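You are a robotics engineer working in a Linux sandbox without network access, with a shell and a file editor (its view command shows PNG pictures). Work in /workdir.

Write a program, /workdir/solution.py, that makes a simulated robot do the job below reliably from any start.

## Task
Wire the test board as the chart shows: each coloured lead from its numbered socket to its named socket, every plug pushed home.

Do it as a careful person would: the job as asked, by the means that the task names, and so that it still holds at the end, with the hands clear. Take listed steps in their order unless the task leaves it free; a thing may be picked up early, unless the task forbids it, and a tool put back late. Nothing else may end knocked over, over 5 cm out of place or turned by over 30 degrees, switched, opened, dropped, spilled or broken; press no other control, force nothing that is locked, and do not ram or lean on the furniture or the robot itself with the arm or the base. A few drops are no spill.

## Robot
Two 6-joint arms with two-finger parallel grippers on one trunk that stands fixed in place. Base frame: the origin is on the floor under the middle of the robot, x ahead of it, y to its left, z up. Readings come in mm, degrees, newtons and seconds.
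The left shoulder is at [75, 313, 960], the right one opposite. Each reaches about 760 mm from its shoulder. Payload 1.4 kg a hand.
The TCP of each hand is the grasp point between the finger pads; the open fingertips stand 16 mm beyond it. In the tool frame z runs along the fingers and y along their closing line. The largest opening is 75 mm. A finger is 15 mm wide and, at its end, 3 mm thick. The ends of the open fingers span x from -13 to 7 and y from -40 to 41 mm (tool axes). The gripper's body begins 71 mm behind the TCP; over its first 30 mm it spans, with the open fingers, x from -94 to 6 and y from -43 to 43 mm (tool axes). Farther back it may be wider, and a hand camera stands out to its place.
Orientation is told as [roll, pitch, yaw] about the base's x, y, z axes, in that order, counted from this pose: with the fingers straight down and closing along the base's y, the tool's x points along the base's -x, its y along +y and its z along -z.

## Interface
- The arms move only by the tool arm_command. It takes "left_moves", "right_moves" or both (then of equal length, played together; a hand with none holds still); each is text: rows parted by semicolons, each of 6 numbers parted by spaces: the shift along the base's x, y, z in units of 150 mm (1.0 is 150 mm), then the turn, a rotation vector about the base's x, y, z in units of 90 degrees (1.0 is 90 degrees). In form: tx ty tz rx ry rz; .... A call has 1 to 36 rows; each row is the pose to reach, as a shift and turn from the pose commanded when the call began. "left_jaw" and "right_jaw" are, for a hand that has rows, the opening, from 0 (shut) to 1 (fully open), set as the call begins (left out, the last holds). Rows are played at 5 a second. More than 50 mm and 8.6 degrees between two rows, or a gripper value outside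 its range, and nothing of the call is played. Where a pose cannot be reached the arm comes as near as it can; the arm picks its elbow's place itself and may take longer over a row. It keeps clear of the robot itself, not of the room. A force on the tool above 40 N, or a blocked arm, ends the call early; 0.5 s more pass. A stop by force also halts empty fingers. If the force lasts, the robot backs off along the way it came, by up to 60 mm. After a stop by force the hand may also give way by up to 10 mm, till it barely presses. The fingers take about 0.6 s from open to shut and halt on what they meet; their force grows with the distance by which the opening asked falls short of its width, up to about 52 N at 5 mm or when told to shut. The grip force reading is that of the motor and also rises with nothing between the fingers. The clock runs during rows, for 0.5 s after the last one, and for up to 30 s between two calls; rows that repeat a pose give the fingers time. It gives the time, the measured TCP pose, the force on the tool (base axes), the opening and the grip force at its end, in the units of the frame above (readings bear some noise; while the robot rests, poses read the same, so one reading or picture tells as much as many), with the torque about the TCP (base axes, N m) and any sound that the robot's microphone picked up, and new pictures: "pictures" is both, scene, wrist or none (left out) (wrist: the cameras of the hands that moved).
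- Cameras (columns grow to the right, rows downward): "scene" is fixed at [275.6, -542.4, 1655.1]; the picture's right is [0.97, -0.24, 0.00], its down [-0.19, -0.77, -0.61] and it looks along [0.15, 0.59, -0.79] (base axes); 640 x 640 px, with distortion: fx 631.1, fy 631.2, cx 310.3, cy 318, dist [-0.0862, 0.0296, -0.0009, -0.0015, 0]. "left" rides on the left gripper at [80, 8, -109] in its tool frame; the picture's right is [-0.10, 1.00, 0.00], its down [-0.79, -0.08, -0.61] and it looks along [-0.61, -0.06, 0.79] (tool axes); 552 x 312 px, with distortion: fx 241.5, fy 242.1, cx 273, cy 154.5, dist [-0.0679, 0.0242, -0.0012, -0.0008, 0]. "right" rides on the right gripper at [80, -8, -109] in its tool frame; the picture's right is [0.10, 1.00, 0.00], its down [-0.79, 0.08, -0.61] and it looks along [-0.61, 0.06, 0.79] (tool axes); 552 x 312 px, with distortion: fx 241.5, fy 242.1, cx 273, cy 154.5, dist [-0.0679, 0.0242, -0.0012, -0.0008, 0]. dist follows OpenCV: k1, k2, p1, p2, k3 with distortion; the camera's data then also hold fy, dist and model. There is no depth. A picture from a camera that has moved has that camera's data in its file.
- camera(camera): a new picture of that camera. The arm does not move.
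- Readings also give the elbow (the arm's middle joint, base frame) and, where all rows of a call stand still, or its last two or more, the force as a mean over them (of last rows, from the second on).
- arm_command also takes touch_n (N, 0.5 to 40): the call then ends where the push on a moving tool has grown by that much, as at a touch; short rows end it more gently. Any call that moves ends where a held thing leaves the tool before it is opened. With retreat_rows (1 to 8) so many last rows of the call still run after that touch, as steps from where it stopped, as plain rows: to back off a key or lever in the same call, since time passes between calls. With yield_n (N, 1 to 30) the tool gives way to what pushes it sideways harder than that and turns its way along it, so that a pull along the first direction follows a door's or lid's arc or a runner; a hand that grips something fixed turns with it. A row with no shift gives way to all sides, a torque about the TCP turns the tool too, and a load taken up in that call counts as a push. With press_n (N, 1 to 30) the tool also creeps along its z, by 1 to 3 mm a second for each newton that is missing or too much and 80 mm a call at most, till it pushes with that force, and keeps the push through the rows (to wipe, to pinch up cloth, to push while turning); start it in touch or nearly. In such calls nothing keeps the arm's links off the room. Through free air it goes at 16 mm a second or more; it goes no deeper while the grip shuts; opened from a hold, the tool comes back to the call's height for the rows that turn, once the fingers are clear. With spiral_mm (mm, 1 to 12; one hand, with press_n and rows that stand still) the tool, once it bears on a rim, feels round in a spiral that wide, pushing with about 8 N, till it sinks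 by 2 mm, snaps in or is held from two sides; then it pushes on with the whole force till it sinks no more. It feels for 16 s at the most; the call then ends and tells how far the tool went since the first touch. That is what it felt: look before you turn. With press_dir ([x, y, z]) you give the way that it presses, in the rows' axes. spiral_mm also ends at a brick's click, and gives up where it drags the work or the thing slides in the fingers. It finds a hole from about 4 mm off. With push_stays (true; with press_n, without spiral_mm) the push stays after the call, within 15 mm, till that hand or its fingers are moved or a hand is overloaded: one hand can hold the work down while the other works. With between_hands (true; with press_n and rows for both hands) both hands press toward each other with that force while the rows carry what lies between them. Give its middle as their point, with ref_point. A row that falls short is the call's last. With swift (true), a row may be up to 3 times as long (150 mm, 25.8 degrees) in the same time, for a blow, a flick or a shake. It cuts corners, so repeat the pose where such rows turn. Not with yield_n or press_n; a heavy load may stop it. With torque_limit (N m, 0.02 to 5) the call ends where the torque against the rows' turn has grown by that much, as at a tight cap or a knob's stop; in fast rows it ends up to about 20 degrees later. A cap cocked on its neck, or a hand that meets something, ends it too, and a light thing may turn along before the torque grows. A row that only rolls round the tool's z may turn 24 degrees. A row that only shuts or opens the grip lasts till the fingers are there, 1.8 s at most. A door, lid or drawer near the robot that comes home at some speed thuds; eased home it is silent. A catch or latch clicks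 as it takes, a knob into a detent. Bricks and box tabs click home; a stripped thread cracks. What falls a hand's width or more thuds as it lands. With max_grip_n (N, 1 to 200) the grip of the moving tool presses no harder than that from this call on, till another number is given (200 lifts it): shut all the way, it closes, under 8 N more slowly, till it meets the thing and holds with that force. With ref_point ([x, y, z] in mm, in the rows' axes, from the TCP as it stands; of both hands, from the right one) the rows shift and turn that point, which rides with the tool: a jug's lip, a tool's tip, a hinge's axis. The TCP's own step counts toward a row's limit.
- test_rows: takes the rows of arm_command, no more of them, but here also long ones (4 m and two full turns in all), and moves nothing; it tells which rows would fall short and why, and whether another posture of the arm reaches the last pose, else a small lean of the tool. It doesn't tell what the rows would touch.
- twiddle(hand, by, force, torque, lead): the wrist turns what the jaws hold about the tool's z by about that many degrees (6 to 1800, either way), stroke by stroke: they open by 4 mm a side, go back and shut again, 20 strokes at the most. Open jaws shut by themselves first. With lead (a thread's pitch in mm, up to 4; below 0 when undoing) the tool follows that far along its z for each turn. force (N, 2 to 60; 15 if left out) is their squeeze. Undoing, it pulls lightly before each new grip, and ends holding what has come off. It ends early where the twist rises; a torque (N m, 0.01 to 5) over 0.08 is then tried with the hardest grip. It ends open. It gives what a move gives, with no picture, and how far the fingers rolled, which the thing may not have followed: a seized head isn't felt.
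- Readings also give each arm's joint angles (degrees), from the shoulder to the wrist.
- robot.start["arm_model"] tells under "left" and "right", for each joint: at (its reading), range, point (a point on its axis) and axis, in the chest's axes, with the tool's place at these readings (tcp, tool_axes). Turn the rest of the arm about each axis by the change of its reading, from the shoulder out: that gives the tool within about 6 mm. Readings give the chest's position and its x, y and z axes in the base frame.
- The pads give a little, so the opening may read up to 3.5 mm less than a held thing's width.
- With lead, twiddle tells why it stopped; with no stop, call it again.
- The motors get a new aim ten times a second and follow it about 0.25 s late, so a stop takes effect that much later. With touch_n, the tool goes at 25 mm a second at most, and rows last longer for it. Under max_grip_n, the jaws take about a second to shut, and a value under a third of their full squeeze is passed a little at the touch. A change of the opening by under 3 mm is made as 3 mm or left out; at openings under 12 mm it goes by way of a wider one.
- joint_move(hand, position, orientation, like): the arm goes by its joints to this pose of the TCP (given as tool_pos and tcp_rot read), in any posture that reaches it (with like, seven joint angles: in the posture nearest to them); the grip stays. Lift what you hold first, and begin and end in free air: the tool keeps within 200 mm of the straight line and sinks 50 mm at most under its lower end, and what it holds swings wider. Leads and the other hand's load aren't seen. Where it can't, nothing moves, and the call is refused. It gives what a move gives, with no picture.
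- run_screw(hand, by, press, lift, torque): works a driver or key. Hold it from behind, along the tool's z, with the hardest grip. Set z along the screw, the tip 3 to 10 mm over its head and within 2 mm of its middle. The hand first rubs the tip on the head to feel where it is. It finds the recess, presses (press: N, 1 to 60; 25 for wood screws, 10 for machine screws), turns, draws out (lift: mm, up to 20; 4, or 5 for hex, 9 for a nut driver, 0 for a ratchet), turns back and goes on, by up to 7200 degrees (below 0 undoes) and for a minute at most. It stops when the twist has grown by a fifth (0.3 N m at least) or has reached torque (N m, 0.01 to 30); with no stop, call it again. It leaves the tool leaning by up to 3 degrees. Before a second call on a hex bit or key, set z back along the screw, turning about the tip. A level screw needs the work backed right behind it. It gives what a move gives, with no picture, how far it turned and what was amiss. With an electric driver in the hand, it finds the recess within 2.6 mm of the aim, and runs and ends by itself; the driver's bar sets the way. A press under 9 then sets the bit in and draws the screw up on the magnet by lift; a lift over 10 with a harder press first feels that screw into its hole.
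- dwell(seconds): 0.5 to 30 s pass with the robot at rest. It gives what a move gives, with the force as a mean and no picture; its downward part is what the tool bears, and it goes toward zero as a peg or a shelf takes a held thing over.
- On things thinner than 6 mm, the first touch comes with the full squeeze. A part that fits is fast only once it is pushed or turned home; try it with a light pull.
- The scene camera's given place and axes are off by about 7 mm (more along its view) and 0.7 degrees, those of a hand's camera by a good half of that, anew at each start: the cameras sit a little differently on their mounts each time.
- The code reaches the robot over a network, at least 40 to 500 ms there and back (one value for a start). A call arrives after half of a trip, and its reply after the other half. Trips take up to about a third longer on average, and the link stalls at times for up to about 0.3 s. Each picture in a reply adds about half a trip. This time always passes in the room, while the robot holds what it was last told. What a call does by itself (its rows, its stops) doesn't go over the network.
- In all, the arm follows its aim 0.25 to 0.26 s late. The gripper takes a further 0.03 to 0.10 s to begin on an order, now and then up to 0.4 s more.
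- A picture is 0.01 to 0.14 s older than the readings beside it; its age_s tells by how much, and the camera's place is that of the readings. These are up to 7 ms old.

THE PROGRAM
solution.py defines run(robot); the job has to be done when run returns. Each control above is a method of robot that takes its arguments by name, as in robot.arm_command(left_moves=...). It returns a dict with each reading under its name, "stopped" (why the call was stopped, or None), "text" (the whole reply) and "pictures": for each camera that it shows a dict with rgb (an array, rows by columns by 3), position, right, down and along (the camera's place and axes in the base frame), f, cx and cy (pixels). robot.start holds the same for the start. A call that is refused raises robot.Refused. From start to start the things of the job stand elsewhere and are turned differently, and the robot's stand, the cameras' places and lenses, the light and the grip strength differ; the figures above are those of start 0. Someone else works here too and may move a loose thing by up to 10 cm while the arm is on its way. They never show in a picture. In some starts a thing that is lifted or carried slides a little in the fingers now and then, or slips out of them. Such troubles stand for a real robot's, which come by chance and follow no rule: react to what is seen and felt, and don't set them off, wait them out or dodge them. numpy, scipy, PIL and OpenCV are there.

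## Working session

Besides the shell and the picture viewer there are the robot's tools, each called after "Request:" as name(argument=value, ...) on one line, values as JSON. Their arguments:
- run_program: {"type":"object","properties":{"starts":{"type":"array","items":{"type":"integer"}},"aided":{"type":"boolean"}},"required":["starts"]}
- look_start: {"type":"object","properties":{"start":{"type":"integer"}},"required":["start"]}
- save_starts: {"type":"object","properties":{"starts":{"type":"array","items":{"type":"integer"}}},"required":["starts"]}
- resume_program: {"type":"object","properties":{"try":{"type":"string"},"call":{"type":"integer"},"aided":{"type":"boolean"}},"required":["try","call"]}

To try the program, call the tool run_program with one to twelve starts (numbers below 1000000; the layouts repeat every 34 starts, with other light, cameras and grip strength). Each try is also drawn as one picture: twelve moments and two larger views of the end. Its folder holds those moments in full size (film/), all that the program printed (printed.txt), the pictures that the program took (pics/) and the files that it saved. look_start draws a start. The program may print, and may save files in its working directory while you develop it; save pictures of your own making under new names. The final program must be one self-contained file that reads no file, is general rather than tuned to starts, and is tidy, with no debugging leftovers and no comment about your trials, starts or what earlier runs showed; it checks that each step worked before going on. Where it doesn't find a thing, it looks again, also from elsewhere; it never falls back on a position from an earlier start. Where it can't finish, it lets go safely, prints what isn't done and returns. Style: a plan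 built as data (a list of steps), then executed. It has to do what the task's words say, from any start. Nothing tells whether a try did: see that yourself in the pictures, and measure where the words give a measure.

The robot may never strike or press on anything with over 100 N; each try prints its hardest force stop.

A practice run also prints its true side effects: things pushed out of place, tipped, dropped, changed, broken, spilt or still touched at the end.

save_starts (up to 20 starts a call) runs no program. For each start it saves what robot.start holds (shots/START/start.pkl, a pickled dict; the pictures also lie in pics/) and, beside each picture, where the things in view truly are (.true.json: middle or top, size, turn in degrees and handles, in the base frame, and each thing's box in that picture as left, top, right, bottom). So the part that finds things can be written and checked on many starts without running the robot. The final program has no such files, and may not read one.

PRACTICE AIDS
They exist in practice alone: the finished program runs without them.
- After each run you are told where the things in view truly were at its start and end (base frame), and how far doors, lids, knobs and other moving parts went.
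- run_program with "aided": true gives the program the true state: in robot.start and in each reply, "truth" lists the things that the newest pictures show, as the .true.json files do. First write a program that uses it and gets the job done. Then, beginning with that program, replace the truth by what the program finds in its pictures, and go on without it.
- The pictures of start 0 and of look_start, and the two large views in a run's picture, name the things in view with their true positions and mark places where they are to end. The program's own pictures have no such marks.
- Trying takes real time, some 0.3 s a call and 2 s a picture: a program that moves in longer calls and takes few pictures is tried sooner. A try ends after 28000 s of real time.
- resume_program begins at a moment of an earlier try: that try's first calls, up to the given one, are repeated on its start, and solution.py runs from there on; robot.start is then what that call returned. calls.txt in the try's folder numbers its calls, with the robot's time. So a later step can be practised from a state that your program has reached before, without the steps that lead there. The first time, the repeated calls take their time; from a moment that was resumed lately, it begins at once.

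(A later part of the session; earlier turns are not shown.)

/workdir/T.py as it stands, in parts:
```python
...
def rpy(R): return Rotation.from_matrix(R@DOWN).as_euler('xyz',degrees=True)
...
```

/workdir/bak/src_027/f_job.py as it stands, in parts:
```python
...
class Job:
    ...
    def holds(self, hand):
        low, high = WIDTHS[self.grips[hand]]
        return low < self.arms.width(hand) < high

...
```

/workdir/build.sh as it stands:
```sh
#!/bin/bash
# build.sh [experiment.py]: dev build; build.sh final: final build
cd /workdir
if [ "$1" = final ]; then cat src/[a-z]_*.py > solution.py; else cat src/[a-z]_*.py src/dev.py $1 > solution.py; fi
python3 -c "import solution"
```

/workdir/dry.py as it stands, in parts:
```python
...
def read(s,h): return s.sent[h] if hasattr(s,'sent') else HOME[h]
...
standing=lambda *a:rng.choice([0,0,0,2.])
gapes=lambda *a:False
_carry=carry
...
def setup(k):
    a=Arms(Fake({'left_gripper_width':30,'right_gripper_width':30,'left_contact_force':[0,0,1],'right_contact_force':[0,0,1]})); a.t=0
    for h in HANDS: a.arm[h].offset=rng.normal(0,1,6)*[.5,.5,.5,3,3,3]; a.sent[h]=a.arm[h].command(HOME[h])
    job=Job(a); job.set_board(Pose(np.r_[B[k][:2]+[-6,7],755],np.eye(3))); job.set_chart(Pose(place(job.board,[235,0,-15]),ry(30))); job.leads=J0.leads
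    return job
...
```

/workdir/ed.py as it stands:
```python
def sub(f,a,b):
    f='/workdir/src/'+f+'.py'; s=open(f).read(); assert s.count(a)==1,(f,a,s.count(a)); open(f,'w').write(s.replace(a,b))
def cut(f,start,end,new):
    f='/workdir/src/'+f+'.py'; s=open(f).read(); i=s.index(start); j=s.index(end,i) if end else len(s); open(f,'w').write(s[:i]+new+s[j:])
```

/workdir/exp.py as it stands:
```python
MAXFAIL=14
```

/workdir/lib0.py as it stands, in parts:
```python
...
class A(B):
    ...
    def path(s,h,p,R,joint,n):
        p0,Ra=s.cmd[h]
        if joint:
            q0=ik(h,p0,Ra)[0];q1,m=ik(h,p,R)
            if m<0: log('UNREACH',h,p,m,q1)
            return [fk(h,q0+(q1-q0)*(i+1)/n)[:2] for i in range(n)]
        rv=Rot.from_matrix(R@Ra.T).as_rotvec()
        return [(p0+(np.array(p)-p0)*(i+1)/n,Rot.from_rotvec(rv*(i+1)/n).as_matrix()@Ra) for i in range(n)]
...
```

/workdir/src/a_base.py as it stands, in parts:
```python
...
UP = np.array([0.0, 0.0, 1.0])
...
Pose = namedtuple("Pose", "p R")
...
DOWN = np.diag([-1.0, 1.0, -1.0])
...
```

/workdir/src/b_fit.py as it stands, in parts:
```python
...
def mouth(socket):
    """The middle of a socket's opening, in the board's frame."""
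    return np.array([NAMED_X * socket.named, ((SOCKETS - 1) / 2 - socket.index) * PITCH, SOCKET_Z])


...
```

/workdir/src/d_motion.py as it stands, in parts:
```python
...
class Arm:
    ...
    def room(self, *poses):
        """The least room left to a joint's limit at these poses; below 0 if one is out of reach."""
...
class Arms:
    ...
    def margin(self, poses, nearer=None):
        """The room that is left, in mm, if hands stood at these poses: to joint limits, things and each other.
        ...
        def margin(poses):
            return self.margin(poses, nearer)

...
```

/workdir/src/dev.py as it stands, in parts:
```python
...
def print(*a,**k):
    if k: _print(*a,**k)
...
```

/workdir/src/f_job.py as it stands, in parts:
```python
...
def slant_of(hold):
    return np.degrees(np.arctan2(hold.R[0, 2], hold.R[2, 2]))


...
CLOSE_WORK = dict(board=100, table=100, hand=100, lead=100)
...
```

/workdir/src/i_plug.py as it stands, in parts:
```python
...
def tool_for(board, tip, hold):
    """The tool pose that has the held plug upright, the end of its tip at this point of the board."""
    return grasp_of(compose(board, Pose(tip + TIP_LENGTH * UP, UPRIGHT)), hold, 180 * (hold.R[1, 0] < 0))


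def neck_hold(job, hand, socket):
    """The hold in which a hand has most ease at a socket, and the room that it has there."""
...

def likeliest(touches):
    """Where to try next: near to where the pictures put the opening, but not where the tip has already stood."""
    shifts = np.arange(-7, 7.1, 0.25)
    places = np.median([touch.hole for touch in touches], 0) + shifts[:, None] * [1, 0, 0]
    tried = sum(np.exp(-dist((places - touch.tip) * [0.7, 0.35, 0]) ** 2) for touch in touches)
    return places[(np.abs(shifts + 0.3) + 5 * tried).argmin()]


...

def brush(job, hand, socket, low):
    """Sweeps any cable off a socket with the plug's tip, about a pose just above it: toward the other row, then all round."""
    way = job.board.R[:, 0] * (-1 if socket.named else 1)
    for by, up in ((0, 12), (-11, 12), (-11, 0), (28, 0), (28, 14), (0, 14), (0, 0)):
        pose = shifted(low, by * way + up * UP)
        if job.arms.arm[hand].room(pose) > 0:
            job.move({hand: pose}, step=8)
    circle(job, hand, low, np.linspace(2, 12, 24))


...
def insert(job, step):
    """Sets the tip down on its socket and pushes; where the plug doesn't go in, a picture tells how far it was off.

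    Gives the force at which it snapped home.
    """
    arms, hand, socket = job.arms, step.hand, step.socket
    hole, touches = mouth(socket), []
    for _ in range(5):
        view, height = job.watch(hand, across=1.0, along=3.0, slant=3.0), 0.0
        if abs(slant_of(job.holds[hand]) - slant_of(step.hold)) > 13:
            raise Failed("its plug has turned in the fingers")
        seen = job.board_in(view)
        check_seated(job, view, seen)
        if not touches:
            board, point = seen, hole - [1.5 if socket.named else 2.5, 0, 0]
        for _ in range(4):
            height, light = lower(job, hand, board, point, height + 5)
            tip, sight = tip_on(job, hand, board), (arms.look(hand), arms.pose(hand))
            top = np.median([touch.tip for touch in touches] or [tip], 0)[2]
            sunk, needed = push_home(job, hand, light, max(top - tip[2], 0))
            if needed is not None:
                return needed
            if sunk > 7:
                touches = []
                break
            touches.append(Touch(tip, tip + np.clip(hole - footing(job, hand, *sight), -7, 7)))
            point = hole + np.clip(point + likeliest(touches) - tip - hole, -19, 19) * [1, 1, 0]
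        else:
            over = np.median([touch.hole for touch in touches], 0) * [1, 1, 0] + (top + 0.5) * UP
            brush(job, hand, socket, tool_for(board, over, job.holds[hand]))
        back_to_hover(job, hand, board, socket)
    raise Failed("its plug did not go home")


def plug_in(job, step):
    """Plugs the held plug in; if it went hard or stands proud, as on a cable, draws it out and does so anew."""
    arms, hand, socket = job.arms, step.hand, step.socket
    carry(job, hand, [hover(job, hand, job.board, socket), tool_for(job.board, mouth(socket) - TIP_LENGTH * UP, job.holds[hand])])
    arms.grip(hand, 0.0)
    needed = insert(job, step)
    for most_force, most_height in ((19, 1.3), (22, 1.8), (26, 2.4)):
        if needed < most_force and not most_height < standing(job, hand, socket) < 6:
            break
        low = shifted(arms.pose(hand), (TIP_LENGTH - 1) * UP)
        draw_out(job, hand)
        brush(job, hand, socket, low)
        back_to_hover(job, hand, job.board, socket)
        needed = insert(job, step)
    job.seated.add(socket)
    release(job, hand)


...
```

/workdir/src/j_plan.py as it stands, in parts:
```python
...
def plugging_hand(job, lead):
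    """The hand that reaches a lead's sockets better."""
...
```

View /workdir/v/a.png

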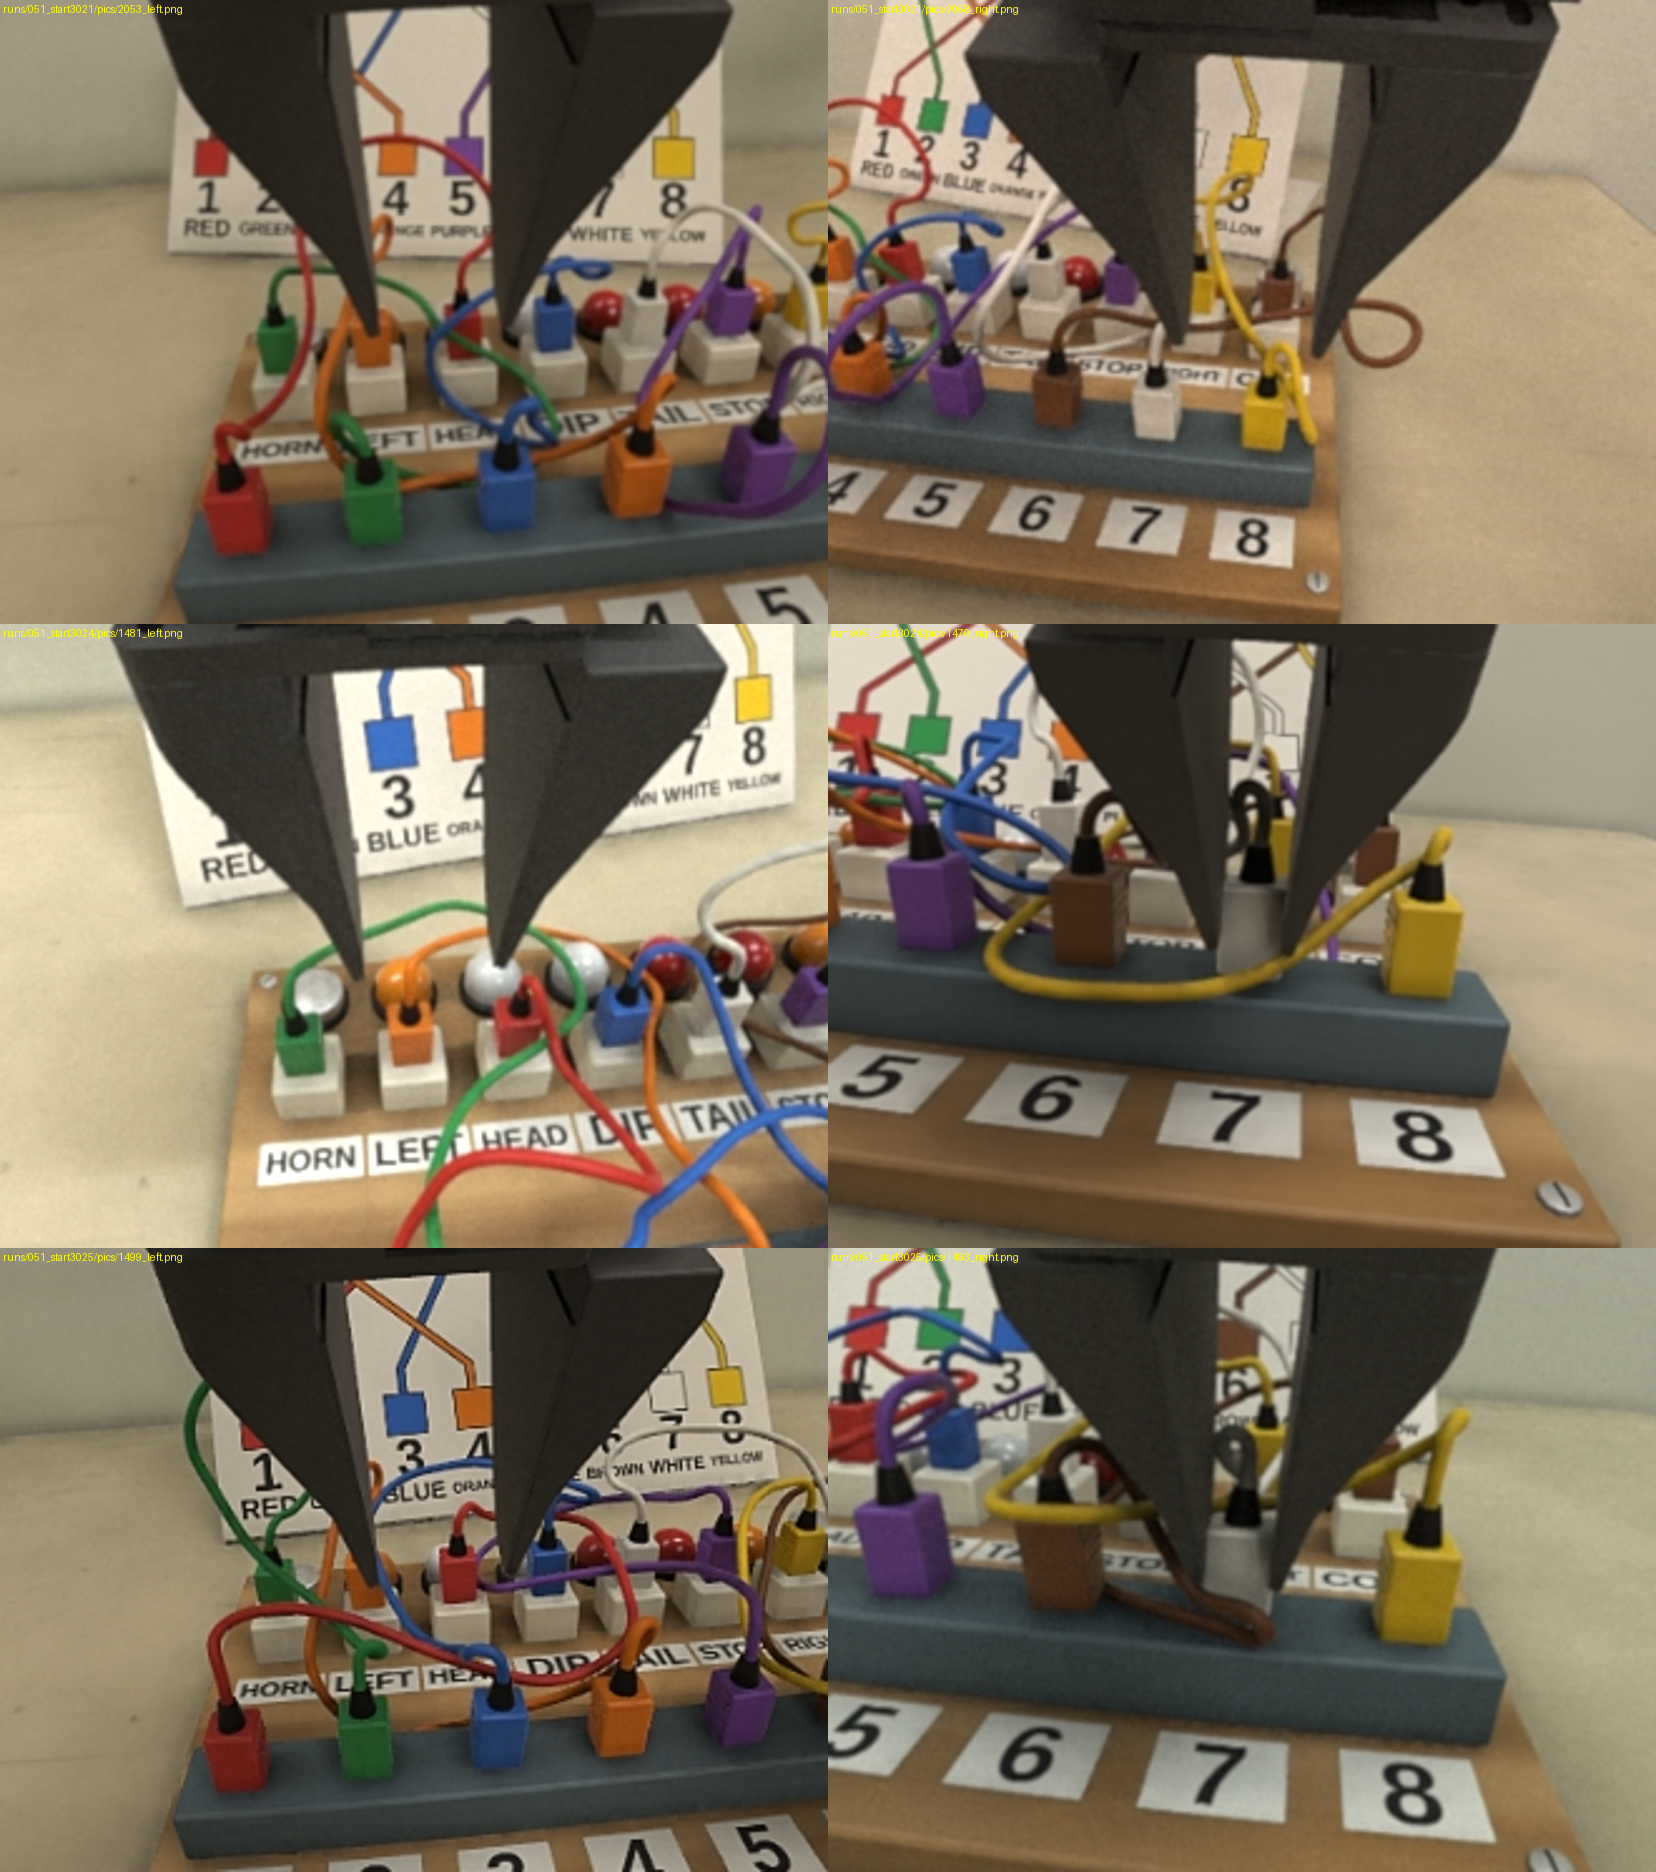

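```bash
cd /workdir && python3 - <<'E'
import sys; sys.path.insert(0,'/workdir')
from ed import *
sub('i_plug','''def brush(job, hand, socket, low):
    """Sweeps any cable off a socket with the plug's tip, about a pose just above it: toward the other row, then all round."""
    way = job.board.R[:, 0] * (-1 if socket.named else 1)
    for by, up in ((0, 12), (-11, 12), (-11, 0), (28, 0), (28, 14), (0, 14), (0, 0)):
''','''def brush(job, hand, socket, low, turn):
    """Sweeps any cable off a socket with the plug's tip, about a pose just above it: in one stroke, then all round.

    A cable may be hooked round a plug on either side, so at a numbered socket the stroke goes both ways by turns.
    """
    way = job.board.R[:, 0] * (-1 if socket.named or turn % 2 else 1)
    for by, up in ((0, 12), (-11, 12), (-11, 0), (18, 0), (28, 0), (28, 14), (0, 14), (0, 0)):
''')
sub('i_plug','''def likeliest(touches):''','''def on_bare_socket(touches):
    """The touches without those at which the tip stood higher, on a cable."""
    level = sorted(touch.tip[2] for touch in touches)[1]
    return [touch for touch in touches if touch.tip[2] < level + 2]


def likeliest(touches):''')
sub('i_plug',"    for _ in range(5):\n        view, height","    for turn in range(5):\n        view, height")
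sub('i_plug',"        for _ in range(4):\n            height, light","        for last in (False, False, False, True):\n            height, light")
sub('i_plug',"""-7, 7)))
            point =""","""-7, 7)))
            touches = on_bare_socket(touches) if last else touches
            point =""")
sub('i_plug',"""            over = np.median([touch.hole for touch in touches], 0) * [1, 1, 0] + (top + 0.5) * UP
            brush(job, hand, socket, tool_for(board, over, job.holds[hand]))
""","""            over = np.median([np.r_[touch.hole[:2], touch.tip[2] + 0.5] for touch in touches], 0)
            brush(job, hand, socket, tool_for(board, over, job.holds[hand]), turn)
""")
sub('i_plug',"    for most_force, most_height in ((19, 1.3), (22, 1.8), (26, 2.4)):","    for turn, (most_force, most_height) in enumerate(((19, 1.3), (22, 1.8), (26, 2.4))):")
sub('i_plug',"        brush(job, hand, socket, low)\n","        brush(job, hand, socket, low, turn)\n")
E
diff bak/src_051/i_plug.py src/i_plug.py; ./build.sh exp.py
# dry run in which pushes often fail, so that both brush strokes are exercised
sed -e 's/^gapes=lambda \*a:False/gapes=lambda *a:False\n_ph=push_home\nNF=[0]\ndef push_home(job,hand,start,sunk):\n    NF[0]+=1\n    return _ph(job,hand,start,sunk) if NF[0]%10==0 else (1.0,None)\nfooting=lambda job,hand,*a:tip_on(job,hand,job.board)+rng.normal(0,1,3)\nstanding=lambda *a:0/' dry.py > dry2.py
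(N=2 timeout 100 python3 dry2.py 31 | tail -12) & (N=3 timeout 100 python3 dry.py 24 | tail -12) & (N=2 timeout 100 python3 dry2.py 5 | tail -12); wait
```

```text
136a137,142
> def on_bare_socket(touches):
>     """The touches without those at which the tip stood higher, on a cable."""
>     level = sorted(touch.tip[2] for touch in touches)[1]
>     return [touch for touch in touches if touch.tip[2] < level + 2]
> 
> 
186,189c192,198
< def brush(job, hand, socket, low):
<     """Sweeps any cable off a socket with the plug's tip, about a pose just above it: toward the other row, then all round."""
<     way = job.board.R[:, 0] * (-1 if socket.named else 1)
<     for by, up in ((0, 12), (-11, 12), (-11, 0), (28, 0), (28, 14), (0, 14), (0, 0)):
---
> def brush(job, hand, socket, low, turn):
>     """Sweeps any cable off a socket with the plug's tip, about a pose just above it: in one stroke, then all round.
> 
>     A cable may be hooked round a plug on either side, so at a numbered socket the stroke goes both ways by turns.
>     """
>     way = job.board.R[:, 0] * (-1 if socket.named or turn % 2 else 1)
>     for by, up in ((0, 12), (-11, 12), (-11, 0), (18, 0), (28, 0), (28, 14), (0, 14), (0, 0)):
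224c233
<     for _ in range(5):
---
>     for turn in range(5):
232c241
<         for _ in range(4):
---
>         for last in (False, False, False, True):
242a252
>             touches = on_bare_socket(touches) if last else touches
245,246c255,256
<             over = np.median([touch.hole for touch in touches], 0) * [1, 1, 0] + (top + 0.5) * UP
<             brush(job, hand, socket, tool_for(board, over, job.holds[hand]))
---
>             over = np.median([np.r_[touch.hole[:2], touch.tip[2] + 0.5] for touch in touches], 0)
>             brush(job, hand, socket, tool_for(board, over, job.holds[hand]), turn)
257c267
<     for most_force, most_height in ((19, 1.3), (22, 1.8), (26, 2.4)):
---
>     for turn, (most_force, most_height) in enumerate(((19, 1.3), (22, 1.8), (26, 2.4))):
262c272
<         brush(job, hand, socket, low)
---
>         brush(job, hand, socket, low, turn)
5 [428.  78.] orL25/35 grL25/35 19s
31 [378. 102.] orL25/35 grL25/35 19s
24 [394. 124.] orL25/35 grL25/35 puL25/35 23s
```

```bash
cd /workdir && grep -n "def room" -A22 src/d_motion.py; grep -n "def play" -A42 src/d_motion.py; grep -n "def move" -A14 src/f_job.py src/d_motion.py; grep -h "meet the robot" runs/050*/log.txt | cut -c1-150 | awk 'NR%6==1' | head -24
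```

```text
73:    def room(self, *poses):
74-        """The least room left to a joint's limit at these poses; below 0 if one is out of reach."""
75-        least = np.inf
76-        for pose in poses:
77-            q, excess = joints(self.hand, pose)
78-            q = q - self.offset
79-            least = min(least, (q - JOINT_RANGE[:, 0]).min(), (JOINT_RANGE[:, 1] - q).min(), -50 * excess or np.inf)
80-        return least
81-
82-
83-class Arms:
84-    """Drives both arms. Poses given and returned are true ones, as far as the arms' errors are known."""
85-
86-    def __init__(self, robot):
87-        self.robot = robot
88-        self.readings = dict(robot.start)
89-        self.arm = {hand: Arm(hand) for hand in HANDS}
90-        self.sent = {hand: self.read(hand) for hand in HANDS}
91-        self.adrift = set()  # hands whose aim is in doubt since a stop
92-        self.boxes = dict(FURNITURE)
93-        self.cables = None  # a box in which a hand that goes sideways may catch on cables
94-        self.slack = lambda poses: np.inf  # of whatever ties the hands
95-        self.pops = 0  # how many signs there have been of a plug coming out unasked
129:    def play(self, paths, opening=None, **options):
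130-        """Runs rows of poses, one list for each moving hand; tells whether all were played."""
131-        paths = {hand: [self.arm[hand].command(pose) for pose in path] for hand, path in paths.items()}
132-        for first in range(0, len(next(iter(paths.values()))), 24):
133-            request = {}
134-            for hand, path in paths.items():
135-                start = self.sent[hand]
136-                rows = [np.r_[(pose.p - start.p) / 150, rotvec(pose.R @ start.R.T) / (np.pi / 2)]
137-                        for pose in path[first:first + 24]]
138-                request[hand + "_moves"] = "; ".join(" ".join(f"{v:.5f}" for v in row) for row in rows)
139-                if opening and hand in opening and first == 0:
140-                    request[hand + "_jaw"] = min(opening[hand] / OPEN, 1.0)
141-            try:
142-                reply = self.note(self.robot.arm_command(**request, **options))
143-            except self.robot.Refused as reason:
144-                raise Failed(f"a move was refused: {reason}")
145-            short = reply["stopped"] or "out of reach" in reply["text"]
146-            for hand, path in paths.items():
147-                self.sent[hand] = self.read(hand) if short else path[first:first + 24][-1]
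148-            if short:
149-                self.adrift.update(paths)
150-                return False
151-        return True
152-
153-    def move(self, goals, by_joints=False, step=40.0, rest=0, **options):
154-        """Takes hands to their goals along a straight line, or evenly in their joints."""
155-        count = 1
156-        while True:
157-            paths = {hand: [between(hand, self.aim(hand), goal, k / count, by_joints) for k in range(count + 1)]
158-                     for hand, goal in goals.items()}
159-            excess = max(max(dist(b.p, a.p) / step, angle_of(b.R @ a.R.T) / min(7.5, step / 5))
160-                         for path in paths.values() for a, b in zip(path, path[1:]))
161-            if excess <= 1:
162-                return self.play({hand: path[1:] + path[-1:] * rest for hand, path in paths.items()}, **options)
163-            count = max(count + 1, int(count * excess))
164-
165-    def margin(self, poses, nearer=None):
166-        """The room that is left, in mm, if hands stood at these poses: to joint limits, things and each other.
167-
168-        nearer tells by how much they may come nearer than usual to a named box, a hanging "lead" or the other "hand".
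169-        """
170-        nearer = nearer or {}
171-        least = min(4 * self.arm[hand].room(pose) for hand, pose in poses.items())
src/f_job.py:148:    def move(self, goals, **options):
src/f_job.py-149-        if not self.arms.move(goals, **options):
src/f_job.py-150-            raise Failed("a move was stopped")
src/f_job.py-151-        self.check_grips()
src/f_job.py-152-
src/f_job.py-153-    def travel(self, goals, step=30.0, **options):
src/f_job.py-154-        self.arms.travel(goals, step, **options)
src/f_job.py-155-        self.check_grips()
src/f_job.py-156-
src/f_job.py-157-    def take(self, hand, part, plug):
src/f_job.py-158-        """Shuts a hand on a plug, and tells whether it has it."""
src/f_job.py-159-        hold = squared(compose(inverse(self.arms.pose(hand)), plug))
src/f_job.py-160-        if self.arms.grip(hand, 0.0, GRIP_FORCE, 7) and self.has_plug(hand, part):
src/f_job.py-161-            on_edge = NARROW_SIDE[0] < self.arms.width(hand) < NARROW_SIDE[1]
src/f_job.py-162-            self.grips[hand], self.holds[hand] = part, Pose(hold.p, hold.R @ rz(90 * on_edge))
--
src/d_motion.py:153:    def move(self, goals, by_joints=False, step=40.0, rest=0, **options):
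src/d_motion.py-154-        """Takes hands to their goals along a straight line, or evenly in their joints."""
src/d_motion.py-155-        count = 1
src/d_motion.py-156-        while True:
src/d_motion.py-157-            paths = {hand: [between(hand, self.aim(hand), goal, k / count, by_joints) for k in range(count + 1)]
src/d_motion.py-158-                     for hand, goal in goals.items()}
src/d_motion.py-159-            excess = max(max(dist(b.p, a.p) / step, angle_of(b.R @ a.R.T) / min(7.5, step / 5))
src/d_motion.py-160-                         for path in paths.values() for a, b in zip(path, path[1:]))
src/d_motion.py-161-            if excess <= 1:
src/d_motion.py-162-                return self.play({hand: path[1:] + path[-1:] * rest for hand, path in paths.items()}, **options)
src/d_motion.py-163-            count = max(count + 1, int(count * excess))
src/d_motion.py-164-
src/d_motion.py-165-    def margin(self, poses, nearer=None):
src/d_motion.py-166-        """The room that is left, in mm, if hands stood at these poses: to joint limits, things and each other.
src/d_motion.py-167-
  mv l t 1707.2 [348.2, 22.9, 799.3] [1.9, -45.1, -2.5] err [40.3, -23.7, 33.1] F [-2.6, 1.6, 23.3] w 14.9  ["left hand out of reach, approached as fa
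```

```bash
cd /workdir && grep -n "adrift" -B3 -A6 src/d_motion.py | sed -n 20,90p; sed -n 165,200p src/d_motion.py; grep -n "FURNITURE =" -A6 src/*.py; grep -h "out of reach" runs/0[45]*/log.txt | grep -i body | cut -c1-330 | head -12
```

```text
154-        """Takes hands to their goals along a straight line, or evenly in their joints."""
155-        count = 1
--
249-
250-    def realign(self, goals):
251-        """A stop under load leaves the robot's own aim off the one that is kept here; in free air that shows."""
252:        for hand in self.adrift & set(goals):
253:            self.adrift.remove(hand)
254-            self.wait(0.5)
255-            self.sent[hand] = self.read(hand)
256-            self.move({hand: goals[hand]}, rest=1)
257-
258-    def best(self, options, enough=CLEAR, at_least=0.0, **nearer):
259-        """Of options in order of liking, each a list of hand poses, the first with enough room, else the roomiest."""
    def margin(self, poses, nearer=None):
        """The room that is left, in mm, if hands stood at these poses: to joint limits, things and each other.

        nearer tells by how much they may come nearer than usual to a named box, a hanging "lead" or the other "hand".
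        """
        nearer = nearer or {}
        least = min(4 * self.arm[hand].room(pose) for hand, pose in poses.items())
        if least < 0:
            return least - 100
        both = self.both(poses)
        balls = {hand: self.arm[hand].balls(both[hand], self.width(hand)) for hand in HANDS}
        moved = np.concatenate([part for hand in poses for part in balls[hand]])
        return min(least, self.slack(both), gap(balls["left"][0], balls["right"][0]) + nearer.get("hand", 0),
                   *(gap(balls[hand][0], balls[OTHER[hand]][1]) + nearer.get("lead", 0) for hand in HANDS),
                   *(box_gap(box, moved) + nearer.get(name, 0) for name, box in self.boxes.items()))

    def both(self, poses):
        return {hand: poses[hand] if hand in poses else self.aim(hand) for hand in HANDS}

    def cable_gap(self, poses):
        if not self.cables:
            return np.inf
        return min(box_gap(self.cables, gripper_balls(pose, self.width(hand))) for hand, pose in poses.items())

    def over_cables(self, poses, margin):
        """These poses, raised until the grippers are clear of the cables, or as far as there is room and slack."""
        room, slack = min(margin(poses), 10) - 1, min(self.slack(self.both(poses)), 45) - 1
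        while self.cable_gap(poses) < 0:
            raised = {hand: shifted(pose, 15 * UP) for hand, pose in poses.items()}
            if margin(raised) < room or self.slack(self.both(raised)) < slack:
                break
            poses = raised
        return poses

    def route(self, start, goals, margin):
        """The legs of a way that keeps a margin, each as poses and whether to go by the joints; none if there is no way."""
src/d_motion.py:11:FURNITURE = {"table": (WORLD, (-500, -2000, 0), (2000, 2000, TABLE_Z)), "stand": (WORLD, (-500, -480, 840), (150, 480, 900))}
src/d_motion.py-12-CLEAR = 25.0
src/d_motion.py-13-
src/d_motion.py-14-
src/d_motion.py-15-def between(hand, start, goal, part, by_joints):
src/d_motion.py-16-    if by_joints:
src/d_motion.py-17-        first, last = joints(hand, start)[0], joints(hand, goal)[0]
  mv l t 613.1 [258.3, 271.6, 868.5] [-0.1, -21.7, 1.1] err [-14.7, 0.4, -10.7] F [0.2, 1.1, -2.1] w 27.9  ["left hand out of reach, approached as far as the arm can: row 5 (row 5: the arm would meet the robot's body; short by 4.0 mm and 0.0 degrees)"]
  mv l t 1653.5 [297.4, 313.6, 821.8] [0.6, -35.4, 0.8] err [6.4, 0.1, 0.3] F [2.4, 0.4, -0.1] w 15.0  ["left hand out of reach, approached as far as the arm can: row 9 (row 9: the arm would meet the robot's body; short by 4.0 mm and 5.0 degrees)"]
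  mv l t 1707.2 [348.2, 22.9, 799.3] [1.9, -45.1, -2.5] err [40.3, -23.7, 33.1] F [-2.6, 1.6, 23.3] w 14.9  ["left hand out of reach, approached as far as the arm can: row 1 (row 1: the arm would meet the robot's body; short by 9.0 mm and 2.0 degrees)"]
  mv l t 1721.3 [319.4, 44.0, 808.0] [7.1, -36.4, -7.2] err [-28.8, 21.1, -156.3] F [1.8, -0.5, -0.4] w 14.9  ["left hand out of reach, approached as far as the arm can: row 2 (row 2: the arm would meet the robot's body; short by 15.0 mm and 0.0 degrees)"]
  mv l t 2547.0 [328.6, 308.8, 790.0] [0.1, -41.8, -0.4] err [17.2, -1.3, 11.7] F [-3.1, -0.9, 12.9] w 14.9  ["left hand out of reach, approached as far as the arm can: row 1 (row 1: the arm would meet the robot's body; short by 4.0 mm and 1.0 degrees)"]
  mv l t 3755.6 [378.0, 218.5, 809.4] [-1.4, -41.1, -0.0] err [86.8, -22.5, 46.8] F [6.9, 0.8, 18.8] w 14.8  ["left hand out of reach, approached as far as the arm can: row 1 (row 1: the arm would meet the robot's body; short by 4.0 mm and 0.0 degrees)"]
  mv l t 3757.9 [371.5, 218.6, 813.4] [-1.4, -39.7, -0.0] err [-6.5, 0.1, -146.1] F [3.6, -1.3, 14.9] w 14.8  ["left hand out of reach, approached as far as the arm can: row 1 (row 1: the arm would meet the robot's body; short by 18.0 mm and 0.0 degrees)"]
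```

```bash
cd /workdir && cat > q.py <<'E'
__name__='x'
exec(open('dry.py').read())
job=JOB[0]=setup(31); a=job.arms
def P(p,e): return Pose(np.array(p,float),Rotation.from_euler('xyz',e,degrees=True).as_matrix()@DOWN.T)
for p,e in (([258.3,271.6,868.5],[0,-21.7,1]),([297.4,313.6,821.8],[0.6,-35.4,.8]),([319.4,44,808],[7,-36.4,-7.2]),([348.2,22.9,799.3],[1.9,-45,-2.5]),([328.6,308.8,790],[0,-41.8,0])):
    print(p,e,a.margin({'left':P(p,e)},CLOSE_WORK).round(),a.arm['left'].room(P(p,e)).round())
for k in (31,29,24):
  job=JOB[0]=setup(k); a=job.arms
  for lead in job.leads:
    h=plugging_hand(job,lead); hold,r=neck_hold(job,h,lead.numbered)
    print(k,lead.colour,h,round(slant_of(hold)),[ (int(tool_for(job.board,mouth(lead.numbered)+[-b,0,0],hold).p[0]),int(a.margin({h:tool_for(job.board,mouth(lead.numbered)+[-b,0,0],hold)},CLOSE_WORK))) for b in (0,11,18,28)],tool_for(job.board,mouth(lead.numbered),hold).p.round(),rpy(tool_for(job.board,mouth(lead.numbered),hold).R).round())
E
timeout 100 python3 q.py
```

```text
[258.3, 271.6, 868.5] [0, -21.7, 1] 24.0 27.0
[297.4, 313.6, 821.8] [0.6, -35.4, 0.8] -19.0 13.0
[319.4, 44, 808] [7, -36.4, -7.2] 2.0 51.0
[348.2, 22.9, 799.3] [1.9, -45, -2.5] 31.0 50.0
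[328.6, 308.8, 790] [0, -41.8, 0] 15.0 10.0
31 red left 35 [(364, 48), (353, 37), (346, 30), (336, 20)] [364. 256. 813.] [  0. -35.   0.]
31 green left 35 [(364, 48), (353, 37), (346, 30), (336, 20)] [364. 214. 813.] [  0. -35.   0.]
31 blue left 35 [(364, 48), (353, 37), (346, 30), (336, 20)] [364. 172. 813.] [  0. -35.   0.]
31 orange left 35 [(364, 48), (353, 37), (346, 30), (336, 20)] [364. 130. 813.] [  0. -35.   0.]
31 purple left 35 [(364, 48), (353, 37), (346, 30), (336, 20)] [364.  88. 813.] [  0. -35.   0.]
31 brown left 35 [(364, 48), (353, 37), (346, 30), (336, 20)] [364.  46. 813.] [  0. -35.   0.]
31 white left 35 [(364, 48), (353, 37), (346, 30), (336, 20)] [364.   4. 813.] [  0. -35.   0.]
31 yellow right 35 [(364, 48), (353, 37), (346, 30), (336, 20)] [364. -38. 813.] [  0. -35.   0.]
29 red left 30 [(362, 50), (351, 39), (344, 32), (334, 22)] [362. 258. 813.] [  0. -30.   0.]
29 green left 30 [(362, 50), (351, 39), (344, 32), (334, 22)] [362. 216. 813.] [  0. -30.   0.]
29 blue left 30 [(362, 50), (351, 39), (344, 32), (334, 22)] [362. 174. 813.] [  0. -30.   0.]
29 orange left 30 [(362, 50), (351, 39), (344, 32), (334, 22)] [362. 132. 813.] [  0. -30.   0.]
29 purple left 30 [(362, 50), (351, 39), (344, 32), (334, 22)] [362.  90. 813.] [  0. -30.   0.]
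29 brown left 30 [(362, 50), (351, 39), (344, 32), (334, 22)] [362.  48. 813.] [  0. -30.   0.]
29 white left 30 [(362, 50), (351, 39), (344, 32), (334, 22)] [362.   6. 813.] [  0. -30.   0.]
29 yellow right 30 [(362, 50), (351, 39), (344, 32), (334, 22)] [362. -36. 813.] [  0. -30.   0.]
24 red left 35 [(380, 64), (369, 53), (362, 46), (352, 36)] [380. 278. 813.] [  0. -35.   0.]
24 green left 35 [(380, 64), (369, 53), (362, 46), (352, 36)] [380. 236. 813.] [  0. -35.   0.]
24 blue left 35 [(380, 63), (369, 53), (362, 46), (352, 36)] [380. 194. 813.] [  0. -35.   0.]
24 orange left 35 [(380, 63), (369, 53), (362, 46), (352, 36)] [380. 152. 813.] [  0. -35.   0.]
24 purple left 35 [(380, 62), (369, 53), (362, 46), (352, 36)] [380. 110. 813.] [  0. -35.   0.]
24 brown left 35 [(380, 60), (369, 53), (362, 46), (352, 36)] [380.  68. 813.] [  0. -35.   0.]
24 white left 35 [(380, 58), (369, 53), (362, 46), (352, 36)] [380.  26. 813.] [  0. -35.   0.]
24 yellow left 35 [(380, 55), (369, 53), (362, 46), (352, 36)] [380. -16. 813.] [  0. -35.   0.]
```

```bash
cd /workdir && ./build.sh final && cp -r src bak/src_052 && python3 -m pyflakes solution.py 2>/dev/null | head; awk 'length>140' solution.py | wc -l; tail -5 solution.py
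```

```text
1
        print(f"stopped: {reason}")
    with suppress(Failed):
        regroup(job, "left", True)
    missing = [lead.colour for lead in job.leads if not {lead.named, lead.numbered} <= job.seated - job.proud] if job.leads else COLOURS
    print(f"not done: the leads in {', '.join(missing)}" if missing else "all leads are plugged in")
```

Request:
run_program(starts=[3057,4001,4002,4013])

```text
start 3057: the program ran to its end; ended at 2752 s after 1467 calls; force stops 0; side effects: none; picture: runs/052_start3057/film.png
truly, at the start (base frame, mm): red lead middle [343.0, -209.0, 743.0]; red plug middle [335.0, -108.0, 747.0], turned -7.0 degrees; red plug middle [377.0, -114.0, 747.0], turned -7.0 degrees; green lead middle [481.0, 472.0, 743.0]; green plug middle [431.0, 384.0, 747.0], turned 163.0 degrees; green plug middle [471.0, 372.0, 747.0], turned 162.0 degrees; blue lead middle [595.0, -203.0, 743.0]; blue plug middle [575.0, -105.0, 747.0], turned -1.0 degrees; blue plug middle [618.0, -106.0, 747.0], turned -1.0 degrees; orange lead middle [305.0, 351.0, 743.0]; orange plug middle [249.0, 269.0, 747.0], turned 156.0 degrees; orange plug middle [287.0, 251.0, 747.0], turned 155.0 degrees; purple lead middle [594.0, 425.0, 743.0]; purple plug middle [608.0, 325.0, 747.0], turned -160.0 degrees; purple plug middle [648.0, 339.0, 747.0], turned -160.0 degrees; brown lead middle [519.0, -258.0, 743.0]
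truly, at the end (base frame, mm): red lead middle [428.0, 239.0, 813.0]; red plug middle [379.0, 257.0, 788.0], turned -91.0 degrees; red plug middle [474.0, 173.0, 788.0], turned -89.0 degrees; green lead middle [456.0, 191.0, 804.0]; green plug middle [474.0, 257.0, 788.0], turned 90.0 degrees; green plug middle [379.0, 215.0, 788.0], turned 89.0 degrees; blue lead middle [436.0, 110.0, 814.0]; blue plug middle [475.0, 129.0, 789.0], turned -90.0 degrees; blue plug middle [379.0, 173.0, 789.0], turned -91.0 degrees; orange lead middle [463.0, 135.0, 799.0]; orange plug middle [474.0, 215.0, 788.0], turned 90.0 degrees; orange plug middle [379.0, 131.0, 788.0], turned 88.0 degrees; purple lead middle [464.0, 103.0, 814.0]; purple plug middle [474.0, 48.0, 788.0], turned 90.0 degrees; purple plug middle [379.0, 89.0, 789.0], turned 89.0 degrees; brown lead middle [476.0, 40.0, 816.0]
red lead: a move was stopped
all leads are plugged in

start 4001: the program ran to its end; ended at 2487 s after 1350 calls; force stops 0; side effects: none; picture: runs/052_start4001/film.png
truly, at the start (base frame, mm): red lead middle [416.0, -416.0, 743.0]; red plug middle [388.0, -319.0, 747.0], turned 4.0 degrees; red plug middle [430.0, -316.0, 747.0], turned 4.0 degrees; green lead middle [523.0, 334.0, 743.0]; green plug middle [485.0, 240.0, 747.0], turned 170.0 degrees; green plug middle [527.0, 233.0, 747.0], turned 170.0 degrees; blue lead middle [619.0, -362.0, 743.0]; blue plug middle [583.0, -268.0, 747.0], turned 9.0 degrees; blue plug middle [625.0, -261.0, 747.0], turned 9.0 degrees; orange lead middle [333.0, 254.0, 743.0]; orange plug middle [308.0, 156.0, 747.0], turned 178.0 degrees; orange plug middle [350.0, 155.0, 747.0], turned 178.0 degrees; purple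 lead middle [634.0, 311.0, 743.0]; purple plug middle [605.0, 214.0, 747.0], turned 175.0 degrees; purple plug middle [647.0, 211.0, 747.0], turned 175.0 degrees; brown lead middle [487.0, -405.0, 743.0]
truly, at the end (base frame, mm): red lead middle [513.0, 89.0, 796.0]; red plug middle [429.0, 107.0, 788.0], turned -91.0 degrees; red plug middle [524.0, 24.0, 788.0], turned -90.0 degrees; green lead middle [517.0, 43.0, 816.0]; green plug middle [524.0, 107.0, 788.0], turned 90.0 degrees; green plug middle [429.0, 65.0, 788.0], turned 89.0 degrees; blue lead middle [463.0, 26.0, 807.0]; blue plug middle [524.0, -18.0, 788.0], turned -90.0 degrees; blue plug middle [429.0, 23.0, 788.0], turned -90.0 degrees; orange lead middle [522.0, -9.0, 811.0]; orange plug middle [524.0, 65.0, 788.0], turned 90.0 degrees; orange plug middle [429.0, -19.0, 788.0], turned 89.0 degrees; purple lead middle [504.0, -44.0, 819.0]; purple plug middle [429.0, -61.0, 788.0], turned -91.0 degrees; purple plug middle [524.0, -102.0, 788.0], turned -89.0 degrees; brown lead middle [525.0, -109.0, 812.0]
purple lead: a finger came down on something
red lead: a move was stopped
all leads are plugged in

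start 4002: the program ran to its end; ended at 2367 s after 1332 calls; force stops 0; side effects: none; picture: runs/052_start4002/film.png
truly, at the start (base frame, mm): red lead middle [375.0, -194.0, 744.0]; red plug middle [352.0, -94.0, 747.0], turned 8.0 degrees; red plug middle [388.0, -98.0, 747.0], turned 2.0 degrees; green lead middle [420.0, 483.0, 743.0]; green plug middle [428.0, 383.0, 747.0], turned -163.0 degrees; green plug middle [468.0, 395.0, 747.0], turned -163.0 degrees; blue lead middle [568.0, -192.0, 743.0]; blue plug middle [522.0, -102.0, 747.0], turned 15.0 degrees; blue plug middle [563.0, -91.0, 747.0], turned 15.0 degrees; orange lead middle [262.0, 428.0, 743.0]; orange plug middle [251.0, 328.0, 747.0], turned -174.0 degrees; orange plug middle [293.0, 333.0, 747.0], turned -174.0 degrees; purple lead middle [529.0, 501.0, 743.0]; purple plug middle [544.0, 401.0, 747.0], turned -160.0 degrees; purple plug middle [583.0, 416.0, 747.0], turned -160.0 degrees; brown lead middle [468.0, -172.0, 743.0]
truly, at the end (base frame, mm): red lead middle [428.0, 287.0, 812.0]; red plug middle [474.0, 224.0, 788.0], turned -90.0 degrees; red plug middle [379.0, 307.0, 788.0], turned -90.0 degrees; green lead middle [437.0, 241.0, 807.0]; green plug middle [474.0, 306.0, 788.0], turned 89.0 degrees; green plug middle [380.0, 265.0, 788.0], turned 90.0 degrees; blue lead middle [413.0, 156.0, 819.0]; blue plug middle [474.0, 181.0, 788.0], turned -91.0 degrees; blue plug middle [379.0, 222.0, 789.0], turned -89.0 degrees; orange lead middle [445.0, 185.0, 801.0]; orange plug middle [474.0, 264.0, 788.0], turned 90.0 degrees; orange plug middle [379.0, 181.0, 788.0], turned 90.0 degrees; purple lead middle [463.0, 152.0, 814.0]; purple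 plug middle [474.0, 98.0, 788.0], turned 90.0 degrees; purple plug middle [379.0, 139.0, 788.0], turned 89.0 degrees; brown lead middle [461.0, 59.0, 799.0]
all leads are plugged in

start 4013: the program ran to its end; ended at 2142 s after 1319 calls; force stops 0; side effects: none; picture: runs/052_start4013/film.png
truly, at the start (base frame, mm): red lead middle [363.0, -308.0, 743.0]; red plug middle [350.0, -208.0, 747.0], turned -5.0 degrees; red plug middle [392.0, -211.0, 747.0], turned -5.0 degrees; green lead middle [460.0, 391.0, 743.0]; green plug middle [436.0, 293.0, 747.0], turned 179.0 degrees; green plug middle [478.0, 292.0, 747.0], turned 179.0 degrees; blue lead middle [559.0, -296.0, 743.0]; blue plug middle [514.0, -206.0, 747.0], turned 15.0 degrees; blue plug middle [555.0, -196.0, 747.0], turned 15.0 degrees; orange lead middle [280.0, 297.0, 743.0]; orange plug middle [257.0, 199.0, 747.0], turned 179.0 degrees; orange plug middle [299.0, 198.0, 747.0], turned 179.0 degrees; purple lead middle [665.0, 363.0, 743.0]; purple plug middle [619.0, 273.0, 747.0], turned 165.0 degrees; purple plug middle [659.0, 262.0, 747.0], turned 165.0 degrees; brown lead middle [455.0, -292.0, 743.0]
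truly, at the end (base frame, mm): red lead middle [452.0, 170.0, 820.0]; red plug middle [379.0, 207.0, 788.0], turned -90.0 degrees; red plug middle [474.0, 123.0, 788.0], turned -90.0 degrees; green lead middle [442.0, 208.0, 805.0]; green plug middle [380.0, 165.0, 788.0], turned 90.0 degrees; green plug middle [474.0, 208.0, 788.0], turned 90.0 degrees; blue lead middle [417.0, 58.0, 820.0]; blue plug middle [474.0, 82.0, 788.0], turned -90.0 degrees; blue plug middle [379.0, 123.0, 788.0], turned -90.0 degrees; orange lead middle [446.0, 86.0, 800.0]; orange plug middle [474.0, 165.0, 788.0], turned 89.0 degrees; orange plug middle [379.0, 81.0, 788.0], turned 90.0 degrees; purple lead middle [454.0, 59.0, 804.0]; purple plug middle [474.0, -3.0, 788.0], turned 90.0 degrees; purple plug middle [379.0, 39.0, 788.0], turned 89.0 degrees; brown lead middle [474.0, -10.0, 812.0]
purple lead: its plug was missed
all leads are plugged in
```

```bash
cd /workdir && cmp solution.py runs/052_start4013/solution.py && echo same; python3 - <<'E'
import glob,os
from PIL import Image,ImageDraw
S=Image.new('RGB',(1800,4*450))
for r,s in enumerate((3057,4001,4002,4013)):
    fs=sorted(glob.glob(f'runs/052_start{s}/pics/*.png'),key=lambda f:int(os.path.basename(f).split('_')[0]))
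    print(s,[os.path.basename(f) for f in fs[-6:]])
    for c,f in enumerate(fs[-2:]):
        im=Image.open(f).convert('RGB').rotate(180).crop((26,62,526,312)).resize((900,450),Image.BICUBIC); ImageDraw.Draw(im).text((3,3),f,fill='yellow'); S.paste(im,(900*c,450*r))
S.save('v/a.png')
S=Image.new('RGB',(1500,2*600+600))
for r,d in enumerate(('052_start3057','052_start4001','052_start4002','052_start4013','051_start3024','051_start3025')):
    f=sorted(glob.glob(f'runs/{d}/film/*.png'))[-1]
    im=Image.open(f).convert('RGB'); print(im.size); k=im.size[0]/640
    im=im.crop((int(150*k),int(130*k),int(500*k),int(410*k))).resize((750,600),Image.BICUBIC); ImageDraw.Draw(im).text((3,3),f,fill='yellow'); S.paste(im,(750*(r%2),600*(r//2)))
S.save('v/b.png')
E
```

```text
same
3057 ['1484_left.png', '1500_left.png', '1505_left.png', '1510_left.png', '1517_left.png', '1534_left.png']
4001 ['1372_right.png', '1379_right.png', '1394_right.png', '1402_right.png', '1408_left.png', '1414_right.png']
4002 ['1352_left.png', '1364_left.png', '1377_left.png', '1383_left.png', '1390_left.png', '1395_right.png']
4013 ['1340_left.png', '1356_left.png', '1362_left.png', '1369_left.png', '1374_right.png', '1379_right.png']
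(640, 400)
(640, 400)
(640, 400)
(640, 400)
(640, 400)
(640, 400)
```

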